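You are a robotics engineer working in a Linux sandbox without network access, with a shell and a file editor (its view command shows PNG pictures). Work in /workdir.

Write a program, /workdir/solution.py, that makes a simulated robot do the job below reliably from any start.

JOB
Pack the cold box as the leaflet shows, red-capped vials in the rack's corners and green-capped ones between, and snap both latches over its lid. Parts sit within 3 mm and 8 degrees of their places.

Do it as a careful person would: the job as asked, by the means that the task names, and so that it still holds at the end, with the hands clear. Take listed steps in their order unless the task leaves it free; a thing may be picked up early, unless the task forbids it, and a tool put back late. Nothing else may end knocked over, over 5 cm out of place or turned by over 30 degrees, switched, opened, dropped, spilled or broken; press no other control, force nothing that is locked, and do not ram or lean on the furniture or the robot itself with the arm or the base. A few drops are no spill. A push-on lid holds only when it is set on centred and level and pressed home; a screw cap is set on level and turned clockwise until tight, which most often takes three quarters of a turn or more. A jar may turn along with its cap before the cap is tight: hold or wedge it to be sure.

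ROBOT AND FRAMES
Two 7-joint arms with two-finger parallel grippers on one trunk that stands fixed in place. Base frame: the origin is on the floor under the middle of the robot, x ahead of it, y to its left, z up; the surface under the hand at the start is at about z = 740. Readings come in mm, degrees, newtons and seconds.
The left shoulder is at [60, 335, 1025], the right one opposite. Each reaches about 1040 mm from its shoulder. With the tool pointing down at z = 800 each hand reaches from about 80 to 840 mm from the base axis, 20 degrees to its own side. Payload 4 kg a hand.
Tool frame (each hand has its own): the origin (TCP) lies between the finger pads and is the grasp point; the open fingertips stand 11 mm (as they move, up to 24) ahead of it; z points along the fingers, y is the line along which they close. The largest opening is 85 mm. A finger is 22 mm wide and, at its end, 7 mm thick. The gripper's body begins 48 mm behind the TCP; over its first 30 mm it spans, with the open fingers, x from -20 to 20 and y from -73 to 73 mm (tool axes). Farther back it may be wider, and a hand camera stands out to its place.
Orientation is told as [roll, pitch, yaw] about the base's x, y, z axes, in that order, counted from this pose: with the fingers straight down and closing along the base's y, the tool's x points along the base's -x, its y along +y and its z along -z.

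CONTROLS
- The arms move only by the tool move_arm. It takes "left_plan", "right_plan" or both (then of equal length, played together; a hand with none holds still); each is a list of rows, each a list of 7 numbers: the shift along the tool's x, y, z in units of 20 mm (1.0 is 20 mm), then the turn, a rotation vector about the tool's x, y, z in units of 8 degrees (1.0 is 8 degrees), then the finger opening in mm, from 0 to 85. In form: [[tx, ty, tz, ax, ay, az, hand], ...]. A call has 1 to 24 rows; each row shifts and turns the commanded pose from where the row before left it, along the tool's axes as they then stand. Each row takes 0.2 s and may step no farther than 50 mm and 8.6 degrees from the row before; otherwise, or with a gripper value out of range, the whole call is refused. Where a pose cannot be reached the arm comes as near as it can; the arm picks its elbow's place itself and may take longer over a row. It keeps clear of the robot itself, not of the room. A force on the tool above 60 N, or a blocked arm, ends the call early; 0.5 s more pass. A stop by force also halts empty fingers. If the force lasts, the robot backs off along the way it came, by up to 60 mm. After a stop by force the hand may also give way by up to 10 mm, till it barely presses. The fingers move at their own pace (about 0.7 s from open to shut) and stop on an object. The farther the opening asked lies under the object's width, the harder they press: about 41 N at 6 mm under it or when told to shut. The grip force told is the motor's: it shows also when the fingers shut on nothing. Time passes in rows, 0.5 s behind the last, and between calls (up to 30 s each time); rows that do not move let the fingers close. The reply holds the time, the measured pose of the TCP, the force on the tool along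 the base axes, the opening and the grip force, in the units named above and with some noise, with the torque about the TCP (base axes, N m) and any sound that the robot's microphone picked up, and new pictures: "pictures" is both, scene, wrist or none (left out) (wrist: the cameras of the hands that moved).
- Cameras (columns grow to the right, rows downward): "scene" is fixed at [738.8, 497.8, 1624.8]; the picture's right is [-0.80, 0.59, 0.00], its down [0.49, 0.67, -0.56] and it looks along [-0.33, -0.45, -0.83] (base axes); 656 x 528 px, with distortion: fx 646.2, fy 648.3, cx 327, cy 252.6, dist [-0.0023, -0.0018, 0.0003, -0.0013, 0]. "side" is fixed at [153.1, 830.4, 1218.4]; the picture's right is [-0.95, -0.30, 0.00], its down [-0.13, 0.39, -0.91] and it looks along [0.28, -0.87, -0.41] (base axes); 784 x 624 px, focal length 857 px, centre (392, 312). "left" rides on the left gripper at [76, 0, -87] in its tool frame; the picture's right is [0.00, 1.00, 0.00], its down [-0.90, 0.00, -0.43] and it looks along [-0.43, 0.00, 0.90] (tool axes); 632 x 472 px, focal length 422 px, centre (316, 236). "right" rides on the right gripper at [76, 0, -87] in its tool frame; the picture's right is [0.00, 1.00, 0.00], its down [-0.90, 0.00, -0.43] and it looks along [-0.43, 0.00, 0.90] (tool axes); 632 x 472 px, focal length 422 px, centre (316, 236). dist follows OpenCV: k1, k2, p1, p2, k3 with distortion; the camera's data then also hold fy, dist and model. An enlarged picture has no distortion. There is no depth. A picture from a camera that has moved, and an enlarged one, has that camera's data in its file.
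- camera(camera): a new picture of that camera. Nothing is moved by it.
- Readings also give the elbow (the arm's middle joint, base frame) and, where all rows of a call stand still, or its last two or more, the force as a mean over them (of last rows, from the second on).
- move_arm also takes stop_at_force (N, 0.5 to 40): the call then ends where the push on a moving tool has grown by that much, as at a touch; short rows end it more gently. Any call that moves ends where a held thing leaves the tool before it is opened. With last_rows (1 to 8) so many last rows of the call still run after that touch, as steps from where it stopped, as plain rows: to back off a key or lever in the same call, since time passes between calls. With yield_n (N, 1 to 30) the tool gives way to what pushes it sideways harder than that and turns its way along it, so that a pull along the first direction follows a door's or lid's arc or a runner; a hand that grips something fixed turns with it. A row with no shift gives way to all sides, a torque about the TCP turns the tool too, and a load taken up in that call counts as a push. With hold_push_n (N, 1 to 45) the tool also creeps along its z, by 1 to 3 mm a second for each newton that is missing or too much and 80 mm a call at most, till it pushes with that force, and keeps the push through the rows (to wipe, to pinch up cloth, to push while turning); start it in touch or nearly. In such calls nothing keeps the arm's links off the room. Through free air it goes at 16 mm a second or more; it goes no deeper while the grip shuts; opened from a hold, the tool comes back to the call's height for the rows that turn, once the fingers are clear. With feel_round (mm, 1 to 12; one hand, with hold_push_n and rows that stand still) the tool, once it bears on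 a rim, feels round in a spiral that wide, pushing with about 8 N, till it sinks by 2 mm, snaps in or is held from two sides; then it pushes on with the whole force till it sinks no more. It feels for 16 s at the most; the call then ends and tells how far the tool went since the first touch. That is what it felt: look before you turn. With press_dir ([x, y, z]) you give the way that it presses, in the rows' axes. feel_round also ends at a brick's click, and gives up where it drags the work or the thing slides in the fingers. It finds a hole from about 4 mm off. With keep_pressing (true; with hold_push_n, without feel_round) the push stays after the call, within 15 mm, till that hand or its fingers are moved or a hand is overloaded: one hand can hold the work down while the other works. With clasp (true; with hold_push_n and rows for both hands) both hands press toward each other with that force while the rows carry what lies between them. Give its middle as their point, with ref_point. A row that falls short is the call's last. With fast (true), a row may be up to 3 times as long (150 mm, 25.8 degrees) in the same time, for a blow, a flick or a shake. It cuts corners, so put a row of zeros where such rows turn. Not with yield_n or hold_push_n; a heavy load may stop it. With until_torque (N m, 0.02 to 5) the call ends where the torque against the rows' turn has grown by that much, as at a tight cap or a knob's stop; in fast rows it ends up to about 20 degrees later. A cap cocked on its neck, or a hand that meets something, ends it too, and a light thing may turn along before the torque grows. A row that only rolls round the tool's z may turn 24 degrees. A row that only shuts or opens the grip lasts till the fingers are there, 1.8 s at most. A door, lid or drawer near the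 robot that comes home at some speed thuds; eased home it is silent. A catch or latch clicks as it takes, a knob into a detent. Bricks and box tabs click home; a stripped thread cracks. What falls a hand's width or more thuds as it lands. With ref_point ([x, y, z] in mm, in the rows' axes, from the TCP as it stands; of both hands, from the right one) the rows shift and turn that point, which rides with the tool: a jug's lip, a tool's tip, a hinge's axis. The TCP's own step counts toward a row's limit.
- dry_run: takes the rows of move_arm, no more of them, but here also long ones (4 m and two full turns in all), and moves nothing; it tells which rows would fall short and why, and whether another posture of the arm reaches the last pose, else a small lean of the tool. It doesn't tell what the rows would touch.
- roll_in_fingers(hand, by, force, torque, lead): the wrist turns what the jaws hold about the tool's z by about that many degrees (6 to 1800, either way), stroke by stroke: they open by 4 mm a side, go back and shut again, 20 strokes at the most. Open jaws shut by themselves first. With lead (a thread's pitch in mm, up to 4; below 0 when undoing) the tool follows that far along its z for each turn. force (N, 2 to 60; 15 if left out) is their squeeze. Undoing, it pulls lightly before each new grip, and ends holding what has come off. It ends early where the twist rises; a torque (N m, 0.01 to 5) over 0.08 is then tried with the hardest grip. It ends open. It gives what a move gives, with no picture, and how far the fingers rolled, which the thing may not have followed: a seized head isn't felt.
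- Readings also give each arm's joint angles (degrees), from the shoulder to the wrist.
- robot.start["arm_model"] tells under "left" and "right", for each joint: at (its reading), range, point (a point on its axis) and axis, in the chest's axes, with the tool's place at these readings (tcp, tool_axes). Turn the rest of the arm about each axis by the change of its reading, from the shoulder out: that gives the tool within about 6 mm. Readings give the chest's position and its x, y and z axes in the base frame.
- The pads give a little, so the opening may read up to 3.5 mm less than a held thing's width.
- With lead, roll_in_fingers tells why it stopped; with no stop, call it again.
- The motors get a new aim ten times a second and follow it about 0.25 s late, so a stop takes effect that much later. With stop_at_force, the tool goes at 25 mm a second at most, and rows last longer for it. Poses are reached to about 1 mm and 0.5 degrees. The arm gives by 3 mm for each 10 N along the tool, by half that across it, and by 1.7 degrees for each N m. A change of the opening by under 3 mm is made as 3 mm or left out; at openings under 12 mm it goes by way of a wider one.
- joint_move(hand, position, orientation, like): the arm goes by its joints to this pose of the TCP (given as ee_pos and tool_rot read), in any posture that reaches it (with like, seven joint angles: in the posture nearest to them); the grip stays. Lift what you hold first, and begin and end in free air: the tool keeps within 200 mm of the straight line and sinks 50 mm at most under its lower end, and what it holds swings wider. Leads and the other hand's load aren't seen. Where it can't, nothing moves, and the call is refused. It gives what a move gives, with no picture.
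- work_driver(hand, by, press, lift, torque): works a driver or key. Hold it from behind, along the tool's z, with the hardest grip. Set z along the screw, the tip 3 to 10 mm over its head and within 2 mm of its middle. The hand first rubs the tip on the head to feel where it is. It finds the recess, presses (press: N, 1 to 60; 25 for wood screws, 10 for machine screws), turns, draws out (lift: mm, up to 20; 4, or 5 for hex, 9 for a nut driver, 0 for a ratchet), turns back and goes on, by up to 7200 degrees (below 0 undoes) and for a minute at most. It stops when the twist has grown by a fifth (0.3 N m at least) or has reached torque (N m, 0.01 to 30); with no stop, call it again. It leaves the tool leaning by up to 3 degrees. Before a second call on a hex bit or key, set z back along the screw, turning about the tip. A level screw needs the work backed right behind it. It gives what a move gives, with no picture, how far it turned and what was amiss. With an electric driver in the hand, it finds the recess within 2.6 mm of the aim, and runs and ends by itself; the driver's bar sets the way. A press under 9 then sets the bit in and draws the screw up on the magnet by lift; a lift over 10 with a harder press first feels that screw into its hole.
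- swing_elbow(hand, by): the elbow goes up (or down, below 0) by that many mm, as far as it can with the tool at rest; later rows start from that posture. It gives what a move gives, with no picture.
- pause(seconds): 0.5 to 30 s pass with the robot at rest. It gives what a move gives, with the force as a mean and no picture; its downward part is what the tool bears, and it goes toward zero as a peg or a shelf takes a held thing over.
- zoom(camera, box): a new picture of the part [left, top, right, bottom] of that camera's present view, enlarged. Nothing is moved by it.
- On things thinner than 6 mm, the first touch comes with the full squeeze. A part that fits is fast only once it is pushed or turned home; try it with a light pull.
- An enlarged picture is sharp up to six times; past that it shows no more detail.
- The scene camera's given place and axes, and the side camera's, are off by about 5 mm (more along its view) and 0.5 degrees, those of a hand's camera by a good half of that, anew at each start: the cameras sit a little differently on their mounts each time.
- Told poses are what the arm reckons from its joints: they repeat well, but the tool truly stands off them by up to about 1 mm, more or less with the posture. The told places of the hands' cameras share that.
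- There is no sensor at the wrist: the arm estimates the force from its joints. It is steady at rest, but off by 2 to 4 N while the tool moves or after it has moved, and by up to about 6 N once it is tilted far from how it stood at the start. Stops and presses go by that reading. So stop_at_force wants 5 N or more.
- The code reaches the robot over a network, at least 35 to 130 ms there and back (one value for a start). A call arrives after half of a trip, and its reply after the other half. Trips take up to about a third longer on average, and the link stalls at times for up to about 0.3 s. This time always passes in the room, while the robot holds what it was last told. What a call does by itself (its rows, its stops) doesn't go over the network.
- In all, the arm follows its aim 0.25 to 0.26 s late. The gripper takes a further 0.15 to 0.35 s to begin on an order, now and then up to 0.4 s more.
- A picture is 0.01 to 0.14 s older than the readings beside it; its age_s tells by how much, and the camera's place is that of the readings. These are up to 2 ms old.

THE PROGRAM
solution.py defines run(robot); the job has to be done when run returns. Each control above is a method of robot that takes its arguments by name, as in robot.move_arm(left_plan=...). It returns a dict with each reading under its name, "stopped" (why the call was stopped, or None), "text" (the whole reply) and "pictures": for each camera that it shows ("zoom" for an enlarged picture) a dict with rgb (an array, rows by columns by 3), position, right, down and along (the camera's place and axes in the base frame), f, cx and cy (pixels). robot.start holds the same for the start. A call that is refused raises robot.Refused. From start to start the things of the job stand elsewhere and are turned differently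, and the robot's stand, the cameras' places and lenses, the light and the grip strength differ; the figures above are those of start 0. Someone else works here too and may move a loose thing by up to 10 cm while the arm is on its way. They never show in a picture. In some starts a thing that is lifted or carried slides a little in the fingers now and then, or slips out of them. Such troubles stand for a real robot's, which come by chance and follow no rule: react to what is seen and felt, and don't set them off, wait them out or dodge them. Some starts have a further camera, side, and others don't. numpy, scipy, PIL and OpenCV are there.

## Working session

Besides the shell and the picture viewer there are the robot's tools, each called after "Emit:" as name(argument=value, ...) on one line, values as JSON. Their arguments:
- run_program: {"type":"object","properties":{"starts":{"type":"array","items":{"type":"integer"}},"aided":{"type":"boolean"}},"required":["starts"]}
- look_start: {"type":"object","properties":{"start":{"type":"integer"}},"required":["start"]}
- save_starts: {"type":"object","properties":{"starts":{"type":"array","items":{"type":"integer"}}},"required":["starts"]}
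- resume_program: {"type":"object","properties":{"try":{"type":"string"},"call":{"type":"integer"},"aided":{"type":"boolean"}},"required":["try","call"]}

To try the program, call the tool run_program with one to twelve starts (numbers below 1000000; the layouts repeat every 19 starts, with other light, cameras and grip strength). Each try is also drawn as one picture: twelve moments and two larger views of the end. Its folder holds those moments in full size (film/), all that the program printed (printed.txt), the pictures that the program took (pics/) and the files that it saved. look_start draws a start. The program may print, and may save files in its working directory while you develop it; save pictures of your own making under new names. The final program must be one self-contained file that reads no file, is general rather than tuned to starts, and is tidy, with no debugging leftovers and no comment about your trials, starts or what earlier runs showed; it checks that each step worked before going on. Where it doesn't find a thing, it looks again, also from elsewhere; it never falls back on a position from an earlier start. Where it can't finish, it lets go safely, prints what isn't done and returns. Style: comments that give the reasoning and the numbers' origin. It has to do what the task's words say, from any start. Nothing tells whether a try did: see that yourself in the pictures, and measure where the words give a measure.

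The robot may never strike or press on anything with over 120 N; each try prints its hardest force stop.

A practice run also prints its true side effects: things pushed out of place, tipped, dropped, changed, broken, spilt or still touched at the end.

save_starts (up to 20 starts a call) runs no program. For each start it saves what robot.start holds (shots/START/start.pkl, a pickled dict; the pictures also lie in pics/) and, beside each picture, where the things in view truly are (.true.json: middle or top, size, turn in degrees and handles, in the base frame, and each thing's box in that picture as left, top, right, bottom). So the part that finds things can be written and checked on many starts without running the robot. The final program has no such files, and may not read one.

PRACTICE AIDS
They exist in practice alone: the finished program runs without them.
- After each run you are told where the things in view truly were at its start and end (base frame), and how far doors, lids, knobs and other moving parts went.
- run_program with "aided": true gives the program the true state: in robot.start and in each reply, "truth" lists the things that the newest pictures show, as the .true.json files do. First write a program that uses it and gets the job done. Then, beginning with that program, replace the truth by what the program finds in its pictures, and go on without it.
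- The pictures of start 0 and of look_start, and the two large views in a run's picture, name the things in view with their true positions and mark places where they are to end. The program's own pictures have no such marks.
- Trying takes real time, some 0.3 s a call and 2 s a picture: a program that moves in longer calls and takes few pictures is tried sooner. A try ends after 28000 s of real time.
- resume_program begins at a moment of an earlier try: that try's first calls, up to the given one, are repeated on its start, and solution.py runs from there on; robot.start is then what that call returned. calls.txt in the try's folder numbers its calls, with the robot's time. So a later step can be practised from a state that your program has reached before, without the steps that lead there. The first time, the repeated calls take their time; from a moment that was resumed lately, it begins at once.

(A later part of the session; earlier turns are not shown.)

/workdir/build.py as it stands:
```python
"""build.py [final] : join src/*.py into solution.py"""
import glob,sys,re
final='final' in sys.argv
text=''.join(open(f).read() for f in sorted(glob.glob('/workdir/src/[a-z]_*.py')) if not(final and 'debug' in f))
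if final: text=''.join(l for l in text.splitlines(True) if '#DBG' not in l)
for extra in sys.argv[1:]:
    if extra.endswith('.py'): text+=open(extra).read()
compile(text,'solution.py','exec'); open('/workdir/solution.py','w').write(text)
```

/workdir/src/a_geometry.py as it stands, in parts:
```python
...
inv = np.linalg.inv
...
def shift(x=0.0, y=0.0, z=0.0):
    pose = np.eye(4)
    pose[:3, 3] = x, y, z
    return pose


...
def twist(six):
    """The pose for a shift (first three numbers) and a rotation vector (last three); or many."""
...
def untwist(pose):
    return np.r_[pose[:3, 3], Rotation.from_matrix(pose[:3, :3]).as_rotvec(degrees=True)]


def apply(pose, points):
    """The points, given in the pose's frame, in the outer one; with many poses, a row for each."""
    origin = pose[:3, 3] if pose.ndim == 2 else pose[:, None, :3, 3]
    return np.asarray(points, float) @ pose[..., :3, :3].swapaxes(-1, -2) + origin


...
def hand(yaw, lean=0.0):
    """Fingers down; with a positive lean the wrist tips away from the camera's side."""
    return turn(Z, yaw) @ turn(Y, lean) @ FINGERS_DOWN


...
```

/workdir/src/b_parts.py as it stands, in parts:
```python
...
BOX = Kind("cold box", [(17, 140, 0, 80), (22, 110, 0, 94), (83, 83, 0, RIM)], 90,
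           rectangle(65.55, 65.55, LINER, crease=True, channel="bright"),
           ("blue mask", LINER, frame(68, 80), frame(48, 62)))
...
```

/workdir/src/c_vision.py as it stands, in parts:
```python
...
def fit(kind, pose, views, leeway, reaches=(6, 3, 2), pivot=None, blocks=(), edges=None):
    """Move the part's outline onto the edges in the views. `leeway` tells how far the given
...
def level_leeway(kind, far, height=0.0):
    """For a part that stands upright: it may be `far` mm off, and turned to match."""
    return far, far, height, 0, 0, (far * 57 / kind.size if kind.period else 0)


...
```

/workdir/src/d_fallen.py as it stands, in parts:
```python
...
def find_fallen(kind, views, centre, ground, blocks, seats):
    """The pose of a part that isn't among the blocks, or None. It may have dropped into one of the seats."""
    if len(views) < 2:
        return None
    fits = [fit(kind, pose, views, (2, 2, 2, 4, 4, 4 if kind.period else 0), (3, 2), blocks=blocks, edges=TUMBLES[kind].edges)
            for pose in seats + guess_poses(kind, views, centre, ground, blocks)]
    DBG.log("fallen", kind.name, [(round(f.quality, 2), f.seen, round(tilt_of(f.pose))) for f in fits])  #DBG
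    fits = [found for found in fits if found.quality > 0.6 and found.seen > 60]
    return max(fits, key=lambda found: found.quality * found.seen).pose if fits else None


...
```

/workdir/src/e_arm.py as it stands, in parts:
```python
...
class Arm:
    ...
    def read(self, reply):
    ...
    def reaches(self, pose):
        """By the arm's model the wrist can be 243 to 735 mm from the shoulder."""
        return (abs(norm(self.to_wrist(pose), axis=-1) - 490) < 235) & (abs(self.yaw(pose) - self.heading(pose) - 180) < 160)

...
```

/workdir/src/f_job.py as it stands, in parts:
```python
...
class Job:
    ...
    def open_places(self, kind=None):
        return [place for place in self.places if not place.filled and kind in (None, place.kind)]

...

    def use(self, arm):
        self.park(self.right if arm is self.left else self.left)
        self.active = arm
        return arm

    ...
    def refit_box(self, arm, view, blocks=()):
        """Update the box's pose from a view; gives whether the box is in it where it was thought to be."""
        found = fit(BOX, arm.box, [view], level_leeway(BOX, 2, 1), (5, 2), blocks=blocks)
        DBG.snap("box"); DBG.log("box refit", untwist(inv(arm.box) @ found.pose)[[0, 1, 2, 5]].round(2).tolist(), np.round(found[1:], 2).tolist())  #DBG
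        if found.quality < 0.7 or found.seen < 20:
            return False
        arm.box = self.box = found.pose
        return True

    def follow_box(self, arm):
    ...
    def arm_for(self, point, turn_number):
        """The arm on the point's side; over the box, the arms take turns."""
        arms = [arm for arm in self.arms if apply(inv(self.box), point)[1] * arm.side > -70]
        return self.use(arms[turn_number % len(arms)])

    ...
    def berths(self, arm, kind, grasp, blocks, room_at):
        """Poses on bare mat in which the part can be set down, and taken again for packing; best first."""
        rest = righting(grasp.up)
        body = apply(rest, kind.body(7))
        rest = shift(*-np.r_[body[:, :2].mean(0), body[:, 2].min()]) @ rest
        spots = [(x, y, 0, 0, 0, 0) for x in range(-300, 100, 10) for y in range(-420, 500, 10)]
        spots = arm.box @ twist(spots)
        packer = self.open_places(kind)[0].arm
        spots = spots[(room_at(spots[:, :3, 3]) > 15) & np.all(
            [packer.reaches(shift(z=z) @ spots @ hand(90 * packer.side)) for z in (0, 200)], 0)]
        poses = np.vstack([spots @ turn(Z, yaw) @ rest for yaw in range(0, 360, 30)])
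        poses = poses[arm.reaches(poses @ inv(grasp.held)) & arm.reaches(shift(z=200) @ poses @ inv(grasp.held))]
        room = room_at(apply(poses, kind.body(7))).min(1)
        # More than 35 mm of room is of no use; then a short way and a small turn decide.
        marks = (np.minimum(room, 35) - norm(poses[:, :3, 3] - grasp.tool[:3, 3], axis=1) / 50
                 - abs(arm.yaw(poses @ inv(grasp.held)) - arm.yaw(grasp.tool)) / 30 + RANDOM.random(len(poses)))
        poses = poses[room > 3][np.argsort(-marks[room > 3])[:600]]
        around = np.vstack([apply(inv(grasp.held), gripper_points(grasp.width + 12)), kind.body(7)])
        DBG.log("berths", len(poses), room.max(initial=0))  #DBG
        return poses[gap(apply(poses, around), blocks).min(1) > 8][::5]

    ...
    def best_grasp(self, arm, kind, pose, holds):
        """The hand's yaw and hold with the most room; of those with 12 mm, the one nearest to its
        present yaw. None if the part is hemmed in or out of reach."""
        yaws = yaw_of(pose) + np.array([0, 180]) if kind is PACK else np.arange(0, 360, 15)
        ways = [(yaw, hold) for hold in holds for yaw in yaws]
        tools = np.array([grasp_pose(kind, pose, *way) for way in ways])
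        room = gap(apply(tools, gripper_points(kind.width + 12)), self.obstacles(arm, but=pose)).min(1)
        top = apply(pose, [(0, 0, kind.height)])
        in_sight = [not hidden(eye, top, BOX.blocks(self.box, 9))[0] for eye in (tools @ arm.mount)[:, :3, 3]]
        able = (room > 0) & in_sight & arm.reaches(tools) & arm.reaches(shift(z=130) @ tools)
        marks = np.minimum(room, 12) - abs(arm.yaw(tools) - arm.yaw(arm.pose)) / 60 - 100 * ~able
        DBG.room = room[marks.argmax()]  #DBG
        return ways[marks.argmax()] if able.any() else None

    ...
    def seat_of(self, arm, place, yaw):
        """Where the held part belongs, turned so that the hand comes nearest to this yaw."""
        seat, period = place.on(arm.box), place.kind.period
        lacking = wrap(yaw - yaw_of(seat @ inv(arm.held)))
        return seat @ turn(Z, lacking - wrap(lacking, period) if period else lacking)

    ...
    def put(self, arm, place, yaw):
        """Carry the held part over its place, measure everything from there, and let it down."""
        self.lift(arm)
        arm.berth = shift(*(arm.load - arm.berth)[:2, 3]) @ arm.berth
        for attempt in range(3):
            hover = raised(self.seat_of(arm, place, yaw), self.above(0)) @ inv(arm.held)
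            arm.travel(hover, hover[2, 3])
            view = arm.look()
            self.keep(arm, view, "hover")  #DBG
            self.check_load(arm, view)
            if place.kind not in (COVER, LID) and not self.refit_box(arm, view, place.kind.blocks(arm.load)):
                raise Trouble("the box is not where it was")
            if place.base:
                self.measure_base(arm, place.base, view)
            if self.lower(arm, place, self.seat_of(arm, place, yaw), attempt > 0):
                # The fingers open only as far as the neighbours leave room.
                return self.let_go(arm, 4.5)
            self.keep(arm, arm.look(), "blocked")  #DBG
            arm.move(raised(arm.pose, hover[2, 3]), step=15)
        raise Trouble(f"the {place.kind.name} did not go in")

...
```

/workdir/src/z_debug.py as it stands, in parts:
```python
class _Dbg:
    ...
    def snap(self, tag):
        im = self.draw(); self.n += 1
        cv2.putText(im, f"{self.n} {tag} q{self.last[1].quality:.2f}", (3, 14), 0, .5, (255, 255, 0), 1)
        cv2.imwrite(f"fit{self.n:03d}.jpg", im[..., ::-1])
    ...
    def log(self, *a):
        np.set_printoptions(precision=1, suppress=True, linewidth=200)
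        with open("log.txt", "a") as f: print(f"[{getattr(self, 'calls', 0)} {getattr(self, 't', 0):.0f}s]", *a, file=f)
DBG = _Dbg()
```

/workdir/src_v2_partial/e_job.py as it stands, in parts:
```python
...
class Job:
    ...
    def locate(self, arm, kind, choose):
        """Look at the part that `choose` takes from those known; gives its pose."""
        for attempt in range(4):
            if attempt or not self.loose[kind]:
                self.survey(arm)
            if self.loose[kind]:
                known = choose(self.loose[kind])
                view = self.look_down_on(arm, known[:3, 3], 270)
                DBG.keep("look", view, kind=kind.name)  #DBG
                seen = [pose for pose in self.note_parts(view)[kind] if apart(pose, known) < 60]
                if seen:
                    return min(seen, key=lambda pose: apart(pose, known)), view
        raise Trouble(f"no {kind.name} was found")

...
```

```bash
cd /workdir; cat src/e_arm.py src/z_debug.py; cat dev/x_mess.py dev/x_feel.py dev/t_search.py
```

```text
# ---------------------------------------------------------------- one arm

# The hand camera's nominal place in the tool frame: 25.5 degrees off the fingers' direction.
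NOMINAL_MOUNT = shift(76, 0, -87) @ turn(Y, -25.5) @ turn(Z, 90)


def pose_to_see(point, yaw, lean, distance):
    """The hand's pose that shows the point in the free part of the picture, above the fingers."""
    tool = hand(yaw, lean)
    ray = tool[:3, :3] @ (-0.3, 0, 0.954)
    return shift(*(point - distance * ray - apply(tool, NOMINAL_MOUNT[:3, 3]))) @ tool


class Arm:
    def __init__(self, robot, name):
        self.robot, self.name = robot, name
        self.side = 1 if name == "left" else -1
        self.shoulder = np.array([60, 335 * self.side, 1025.0])
        self.mount = NOMINAL_MOUNT
        self.gains = white_balance(robot.start["pictures"][name]["rgb"])
        self.box = None         # the box's pose as this arm reckons it; the arms differ by a mm or two
        self.order = 85.0       # the opening last asked for
        self.holding = None     # the kind of part in the fingers,
        self.held = None        # its pose in the tool frame,
        self.width = None       # its width between them,
        self.berth = None       # and a pose in which it can be put down
        self.heard = []
        self.read(robot.start)

    @property
    def load(self):
        """The pose of the part in the fingers."""
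        return self.pose @ self.held

    def read(self, reply):
        angles = Rotation.from_euler("xyz", reply[self.name + "_tool_rot"], degrees=True)
        self.pose = twist(np.r_[reply[self.name + "_ee_pos"], angles.as_rotvec(degrees=True)]) @ FINGERS_DOWN
        self.opening = reply[self.name + "_opening"]
        self.elbow = np.array(reply[self.name + "_elbow"], float)
        self.joints = np.round(reply[self.name + "_joint angles"])  #DBG
        with open("joints.txt", "a") as f: print(reply["t"], self.name, *self.pose[:3, 3].round(), round(yaw_of(self.pose)), *self.elbow.round(), *self.joints, file=f)  #DBG
        self.force = np.array(reply[self.name + "_contact_force"], float)  #DBG
        DBG.t = reply["t"]; DBG.text = reply.get("text", "")  #DBG

    # ------------------------------------------------------------ where it can go

    def to_wrist(self, pose):
        """From the shoulder to the wrist, which lies 310 mm behind the TCP."""
        return pose[..., :3, 3] - 310 * pose[..., :3, 2] - self.shoulder

    def heading(self, pose):
        wrist = self.to_wrist(pose)
        return np.degrees(np.arctan2(wrist[..., 1], wrist[..., 0]))

    def yaw(self, pose):
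        """The pose's yaw, counted without passing the last joint's stop. With the elbow up,
        that stop is where the camera's side faces the shoulder."""
        return self.heading(pose) + (yaw_of(pose) - self.heading(pose)) % 360

    def reaches(self, pose):
        """By the arm's model the wrist can be 243 to 735 mm from the shoulder."""
        return (abs(norm(self.to_wrist(pose), axis=-1) - 490) < 235) & (abs(self.yaw(pose) - self.heading(pose) - 180) < 160)

    def between(self, start, goal, step):
        """Poses a row apart: a straight line, turning the way the wrist can go."""
        yaws = self.yaw(start), self.yaw(goal)
        first, last = (turn(Z, -yaw) @ shift(*-pose[:3, 3]) @ pose for yaw, pose in zip(yaws, (start, goal)))
        lean, way = untwist(inv(first) @ last)[3:], goal[:3, 3] - start[:3, 3]
        count = max(1, math.ceil(norm(way) / step), math.ceil((abs(yaws[1] - yaws[0]) + norm(lean)) / 8.2))
        return [shift(*(start[:3, 3] + way * t)) @ turn(Z, yaws[0] + (yaws[1] - yaws[0]) * t) @ first @ turn(lean, t)
                for t in np.arange(1, count + 1) / count]

    def rows(self, poses):
        steps = [untwist(inv(a) @ b) for a, b in zip([self.pose] + poses, poses)]
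        return [[*map(float, step / (20, 20, 20, 8, 8, 8)), float(self.order)] for step in steps]

    def can_go(self, *goals):
        """Ask the robot whether its joints allow this way. Each leg gets its share of the 24 rows."""
        poses, share = [], 24 // len(goals)
        for start, goal in zip((self.pose, *goals), goals):
            leg = self.between(start, goal, 100)
            poses += leg[::-math.ceil(len(leg) / share)][::-1]
        try:
            DBG.calls += 1  #DBG
            DBG.log("dry", self.robot.dry_run(**{self.name + "_plan": self.rows(poses)})["text"][:150])  #DBG
            return "every row is in reach" in self.robot.dry_run(**{self.name + "_plan": self.rows(poses)})["text"]
        except self.robot.Refused:
            return False

    # ------------------------------------------------------------ moving

    def send(self, rows, **options):
        reply = self.robot.move_arm(**{self.name + "_plan": rows}, **options)
        DBG.calls += 1  #DBG
        self.read(reply)
        if reply["stopped"] or "sound" in reply["text"] or "heard" in reply["text"]: DBG.log("STOP", str(reply["stopped"])[:100], [l for l in reply["text"].split("\n") if "sound" in l or "heard" in l], self.pose[:3, 3], self.force, self.opening)  #DBG
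        self.heard += [line for line in reply["text"].split("\n") if line.startswith("heard")]
        if self.holding and self.opening < self.width - 5:
            kind, self.holding = self.holding, None
            raise Trouble(f"the {kind.name} left the fingers")
        return reply

    def move(self, *goals, step=40.0, touch=None):
        """Go through the poses. With `touch` (N) a contact ends it; gives whether it got there."""
        poses = []
        for goal in goals:
            # The arm follows 0.25 s late; a row's rest keeps it from cutting a corner.
            poses += poses[-1:] + self.between(poses[-1] if poses else self.pose, goal, step)
        options = {"stop_at_force": touch} if touch else {}
        for first in range(0, len(poses), 24):
            stopped = self.send(self.rows(poses[first:first + 24]), **options)["stopped"]
            if stopped and self.holding:
                self.rest(3)    # if the part has left, the fingers need this long to show it
            if stopped and touch:
                return False
            if stopped:
                raise Trouble(f"the {self.name} arm was stopped: {stopped}")
        if not touch and not self.is_at(goals[-1]):
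            self.rest()
            if not self.is_at(goals[-1]):
                DBG.log("SHORT", untwist(inv(self.pose) @ goals[-1]), goals[-1][:3, 3], self.joints)  #DBG
                raise Trouble(f"the {self.name} arm fell short of its aim")
        return True

    def is_at(self, goal):
        error = untwist(inv(self.pose) @ goal)
        return norm(error[:3]) < 8 and norm(error[3:]) < 4

    def rest(self, rows=1):
        self.send(self.rows([self.pose] * rows))

    def grip(self, opening):
        self.order = opening
        self.rest()

    def close_on(self, kind, width):
        """Shut the fingers; gives whether they stop at the part's width. If not, they open again."""
        opening = self.order
        self.grip(0)
        DBG.log("closed", self.opening, width, self.force)  #DBG
        if abs(self.opening - width) < 4:
            self.holding, self.width = kind, width
        else:
            self.grip(opening)
        return self.holding is not None

    def travel(self, goal, clear):
        """Go to the goal, crossing over with the TCP no lower than `clear`."""
        goals = [raised(self.pose, clear), raised(goal, clear), goal]
        self.move(*[pose for pose, before in zip(goals, [self.pose] + goals) if pose is goal or norm(pose - before) > 0.01],
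                  step=30 if self.holding else 45)
        # The elbow drifts as the hand turns; far to the side it could meet the room.
        if abs((self.elbow - self.shoulder) @ unit(np.cross(Z, self.to_wrist(self.pose)))) > 70:
            self.read(self.robot.swing_elbow(hand=self.name, by=200))
            DBG.calls += 1; DBG.log("elbow", self.name, round((self.elbow - self.shoulder) @ unit(np.cross(Z, self.to_wrist(self.pose)))), self.joints)  #DBG

    def swing_to(self, goal, joints):
        """Go by the joints, into the posture nearest to these angles."""
        angles = Rotation.from_matrix((goal @ FINGERS_DOWN)[:3, :3]).as_euler("xyz", degrees=True)
        self.read(self.robot.joint_move(hand=self.name, position=goal[:3, 3].tolist(), orientation=angles.tolist(), like=joints))
        DBG.calls += 1; DBG.log("swung", self.name, self.joints, self.elbow)  #DBG
        if not self.is_at(goal):
            raise Trouble(f"the {self.name} arm did not get into its posture")

    def go_home(self):
        """Up, and into the posture with the elbow on top, which all the other moves start from."""
        self.move(raised(self.pose, 1130))
        self.swing_to(shift(470, 335 * self.side, 1130) @ hand(90 * self.side), [0, 15, 0, 75, 0, 90, 90])

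    def settle(self, goal, point, tolerance=0.3):
        """Bring a point of the tool frame to where it would be at the goal. The joints stick
        and jump by about 0.5 mm, but the reading shows it, so correct until it is near enough."""
        for attempt in range(10):
            miss = apply(goal, point) - apply(self.pose, point)
            askew = norm(untwist(inv(self.pose) @ goal)[3:]) > 0.45 + 0.03 * attempt
            if norm(miss[:2]) < tolerance + 0.02 * attempt and abs(miss[2]) < 0.8 and not askew:
                break
            self.move(goal if askew else shift(*(0.8 * miss)) @ self.pose)
        DBG.log("settled", attempt, miss, untwist(inv(self.pose) @ goal)[3:])  #DBG

    def feel_down(self):
        """The part in the fingers bears on an edge: feel round for the way in, and press it down lightly."""
        before = self.pose  #DBG
        self.send(self.rows([self.pose] * 2), hold_push_n=8, feel_round=3, press_dir=(-self.pose[2, :3]).tolist())
        DBG.log("felt", self.pose[:3, 3] - before[:3, 3], self.force, [l for l in DBG.text.split("\n") if not l.startswith(("left_", "right_", "chest", "t:"))])  #DBG

    # ------------------------------------------------------------ its camera

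    def view_of(self, picture):
        return View(picture, self.pose @ self.mount, self.gains, self.pose, finger_blocks(self.pose, self.opening, 1.5))

    def look(self):
        """A picture after a row's rest, so that it agrees with the reading."""
        return self.view_of(self.send(self.rows([self.pose]), pictures="wrist")["pictures"][self.name])

    def look_closer(self, view, points):
        """An enlarged picture of the points, from where the view was taken."""
        pixels, size = view.project(points), np.array(view.rgb.shape[1::-1])
        half = np.clip(np.max((pixels.max(0) - pixels.min(0)) / 2 / size), 0.085, 0.5) * size
        middle = np.clip((pixels.max(0) + pixels.min(0)) / 2, half, size - half)
        corners = [int(v) for v in np.r_[middle - half, middle + half]]
        DBG.calls += 1  #DBG
        return self.view_of(self.robot.zoom(camera=self.name, box=corners)["pictures"]["zoom"])

class _Dbg:
    last = None
    n = 0
    calls = 0
    def fit(self, kind, result, sightings): self.last = (kind, result, sightings)
    def draw(self, size=None):
        kind, result, sightings = self.last
        s = sightings[-1]; im = s.view.picture["rgb"]; uv = s.view.project(apply(result.pose, s.points))
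        if len(uv) == 0: return cv2.resize(im, (400, 400))
        c = (uv.min(0) + uv.max(0)) / 2; k = 200 / (abs(uv - c).max() * 1.25 + 12)
        im = cv2.warpAffine(im, np.array([[k, 0, 200 - k * c[0]], [0, k, 200 - k * c[1]]]), (400, 400), flags=cv2.INTER_CUBIC)
        good = s.found & (abs(np.sum((uv - s.pixels) * s.across, 1)) < s.view.coarse)
        for p, g in zip((uv - c) * k + 200, good):
            cv2.circle(im, (int(round(p[0])), int(round(p[1]))), 1, (0, 255, 0) if g else (255, 0, 255), -1)
        return im
    def snap(self, tag):
        im = self.draw(); self.n += 1
        cv2.putText(im, f"{self.n} {tag} q{self.last[1].quality:.2f}", (3, 14), 0, .5, (255, 255, 0), 1)
        cv2.imwrite(f"fit{self.n:03d}.jpg", im[..., ::-1])
    def keep(self, tag, view, **more):
        import pickle
        self.k = getattr(self, "k", 0) + 1
        pic = dict(view.picture); pic["rgb"] = cv2.imencode(".png", pic["rgb"])[1]
        pickle.dump(dict(pic=pic, pose=view.pose, tool=view.tool, blocks=[tuple(b) for b in view.blocks], gains=view.gains, **more), open(f"v{self.k:03d}_{tag}.pkl", "wb"))
    def log(self, *a):
        np.set_printoptions(precision=1, suppress=True, linewidth=200)
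        with open("log.txt", "a") as f: print(f"[{getattr(self, 'calls', 0)} {getattr(self, 't', 0):.0f}s]", *a, file=f)
DBG = _Dbg()

def run(robot):
    import pickle
    rng = np.random.default_rng(int(robot.start["pictures"]["left"]["rgb"].sum()))
    first = int(rng.choice([0, 0, 1, 2, 3, 4, 5, 6, 8, 9, 11, 13, 13]))
    job = Job(robot); state = dict(n=0, drops=0)
    plain_put = Job.put
    def shots(arm, point, tag):
        for yaw in (10, 110, 210):
            for lean in (3, 15, -8):
                goal = arm.pose_to_see(point, yaw * arm.side + (0 if arm.side > 0 else 0), lean, 290)
                if arm.reaches(goal):
                    arm.travel(goal, job.above())
                    reply = arm.send(arm.rows([arm.pose]), pictures="wrist")
                    DBG.keep(tag, arm.view_of(reply["pictures"][arm.name]), truth=reply.get("truth"), point=point, box=arm.box,
                             packed={k.name: v for k, v in job.packed.items()}, loose={k.name: v for k, v in job.loose.items()})
                    break
        return reply.get("truth")
    def put(self, arm, place, yaw):
        state["n"] += 1
        if state["n"] <= first: return plain_put(self, arm, place, yaw)
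        kind = arm.holding
        self.lift(arm)
        seat = self.seat_of(arm, place, yaw)
        hover = shift(z=self.above(0) - seat[2, 3]) @ seat @ inv(arm.held)
        rows = arm.rows(arm.between(arm.pose, hover, 30))[:23]
        i = int(len(rows) * rng.choice([rng.uniform(0.1, 0.9), rng.uniform(0.75, 1.0)]))
        rows = (rows + [[0.0] * 7] * 3)[:i + 3]
        for r in rows[i:]: r[6] = float(kind.width + 10)
        arm.holding = None; arm.order = 85.0
        arm.send(rows[:24]); arm.rest(8)
        where = arm.load[:3, 3].copy(); where[2] = self.box[2, 3] + 30
        tag = f"mess{state['drops']}_{kind.name.split()[-1]}"
        DBG.log("let fall", kind.name, apply(inv(arm.box), arm.load[:3, 3]))
        truth = shots(arm, where, tag)
        things = truth["things"] if isinstance(truth, dict) else truth
        DBG.log([(t["name"], t["centre"], t["tilt"]) for t in things if t.get("tilt", 0) > 3])
        state["drops"] += 1
        if state["drops"] >= 4 or kind is LID: raise Trouble("enough")
        if kind in (RACK, COVER): self.packed[kind].append(place.seat)
    Job.put = put
    plain_note = Job.note_parts
    try: job.work()
    except Trouble as t: print(first, t)

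def run(robot, plain=run):
    seat_of = Job.seat_of; lower = Job.lower
    def off(self, arm, place, seat, feel):
        a = RANDOM.uniform(0, 6.28); r = 1.0 + place.gaps[-1].play
        DBG.log("OFFSET", place.kind.name, round(r * math.cos(a), 1), round(r * math.sin(a), 1))
        return lower(self, arm, place, shift(r * math.cos(a), r * math.sin(a)) @ seat, True)
    Job.lower = off
    plain(robot)
exec(open('/workdir/dev/lib.py').read()); exec(open('/workdir/dev/scenes.py').read())
S=scenes(); ims=[]; DBG.log=lambda *a: LOG.append(' '.join(map(str,a)))
KIND={k.name:k for k in PARTS}
class R: start=pickle.load(open('/workdir/shots/0/start.pkl','rb'))
for i in map(int,sys.argv[2:]):
    LOG=[]
    vs,ds=zip(*[kept(f) for f in S[i][1]]); d=ds[-1]; box=d['box']
    th={}
    for dd in ds:
        for t in (dd['truth']['things'] if isinstance(dd['truth'],dict) else dd['truth']): th[tuple(t['centre'])]=t
    word=S[i][0][1][:-4].split('_')[1]
    tilted=[t for t in th.values() if t.get('tilt',0)>8 and word in t['name']]
    if not tilted: continue
    kind=[k for k in PARTS if k.name in tilted[0]['name']][0]
    known=[b for n,ps in d['packed'].items() for p in ps for b in KIND[n].blocks(box@p,0)]+[b for n,ps in d['loose'].items() for p in ps for b in KIND[n].blocks(p,0)]
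    blocks=hollow(box)+known+surroundings(box)
    t0=time.time(); pose=find_fallen(kind,list(vs),np.array(d['point']),box[2,3],blocks+open_latches(box,50),[])
    t1=time.time()
    if pose is None: print(i,kind.name[:9],'NONE',tilted[0]['tilt'],LOG,flush=True); continue
    c=apply(pose,(0,0,kind.height/2)); t=min([t for t in th.values() if kind.name in t['name']],key=lambda t:norm(c-t['centre']))
    arm=Arm(R,'left' if apply(inv(box),c)[1]>-70 else 'right')
    g=plan_grasps(kind,pose,blocks+open_latches(box,0),min(box[2,3],apply(pose,kind.body(7))[:,2].min()),lambda tool: arm.reaches(tool) & arm.reaches(shift(z=170) @ tool))
    print(i,kind.name[:9],apply(inv(box),c).round(),f"d{norm(c-t['centre']):.1f} t{tilt_of(pose):.0f}/{t['tilt']} {t1-t0:.0f}s {time.time()-t1:.0f}s",LOG[-1][:90],flush=True)
    pickle.dump((kind.name,pose,[tuple(b) for b in blocks],box),open(f'/tmp/stray{i}.pkl','wb'))
```

```bash
cd /workdir; python3 - <<'E'
import re
p='src/f_job.py'; s=open(p).read()
def rep(a,b):
    global s
    assert s.count(a)==1,(a,s.count(a)); s=s.replace(a,b)
rep('''    def use(self, arm):
''','''    def has_room(self, arm, points, across=120):
        """Whether points lie on the arm's side, or so little across that it clears the parked one."""
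        return apply(inv(self.box), points)[..., 1] * arm.side > -across

    def use(self, arm):
''')
rep('''        arms = [arm for arm in self.arms if apply(inv(self.box), point)[1] * arm.side > -70]
''','''        arms = [arm for arm in self.arms if self.has_room(arm, point, 70)]
''')
rep('''        spots = [(x, y, 0, 0, 0, 0) for x in range(-300, 100, 10) for y in range(-420, 500, 10)]
        spots = arm.box @ twist(spots)
        packer = self.open_places(kind)[0].arm
        spots = spots[(room_at(spots[:, :3, 3]) > 15) & np.all(
            [packer.reaches(shift(z=z) @ spots @ hand(90 * packer.side)) for z in (0, 200)], 0)]
''','''        spots = arm.box @ twist([(x, y, 0, 0, 0, 0) for x in range(-300, 100, 10) for y in range(-420, 500, 10)])
        packer = self.open_places(kind)[0].arm
        spots = spots[np.all([room_at(spots[:, :3, 3]) > 15]
                             + [self.has_room(each, spots[:, :3, 3], 105) for each in (arm, packer)]
                             + [packer.reaches(shift(z=z) @ spots @ hand(90 * packer.side)) for z in (0, 200)], 0)]
''')
rep('''        # More than 35 mm of room is of no use; then a short way and a small turn decide.
        marks = (np.minimum(room, 35) -''','''        # More than 25 mm of room is of no use; then a short way and a small turn decide.
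        marks = (np.minimum(room, 25) -''')
rep('''        able = (room > 0) & in_sight & arm.reaches(tools) & arm.reaches(shift(z=130) @ tools)
''','''        able = (room > 0) & in_sight & arm.reaches(tools) & arm.reaches(shift(z=130) @ tools) & self.has_room(arm, top)
''')
rep('''        found = fit(BOX, arm.box, [view], level_leeway(BOX, 2, 1), (5, 2), blocks=blocks)
        DBG.snap("box"); DBG.log("box refit", untwist(inv(arm.box) @ found.pose)[[0, 1, 2, 5]].round(2).tolist(), np.round(found[1:], 2).tolist())  #DBG
        if found.quality < 0.7 or found.seen < 20:
            return False
        arm.box = self.box = found.pose
        return True
''','''        for far, reaches in ((2, (5, 2)), (8, (14, 7, 3, 2))):
            found = fit(BOX, arm.box, [view], level_leeway(BOX, far, 1), reaches, blocks=blocks)
            DBG.snap("box"); DBG.log("box refit", untwist(inv(arm.box) @ found.pose)[[0, 1, 2, 5]].round(2).tolist(), np.round(found[1:], 2).tolist())  #DBG
            if found.quality >= 0.7 and found.seen >= 20:
                arm.box = self.box = found.pose
                return True
        return False
''')
rep('''        for attempt in range(3):
            hover''','''        for attempt in range(4):
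            hover''')
rep('''self.seat_of(arm, place, yaw), attempt > 0):''','''self.seat_of(arm, place, yaw), attempt > 1):''')
open(p,'w').write(s)
p='src/d_fallen.py'; s=open(p).read()
rep("found.seen > 60]","found.seen > 50]")
open(p,'w').write(s)
E
python3 build.py; grep -h "lowered" runs/015_*/log.txt | awk '{print $6}' | head -0; for d in runs/015_* runs/014_*; do echo $d $(ls $d | grep -c blocked); done
```

```text
runs/015_start11 0
runs/015_start12 0
runs/015_start13 0
runs/015_start14 0
runs/015_start15 0
runs/015_start16 0
runs/015_start17 0
runs/015_start18 0
runs/015_start19 1
runs/015_start20 0
runs/015_start21 0
runs/015_start9 0
runs/014_start10 0
runs/014_start2 0
runs/014_start3 0
runs/014_start4 0
runs/014_start5 3
runs/014_start6 0
runs/014_start7 0
runs/014_start8 0
```

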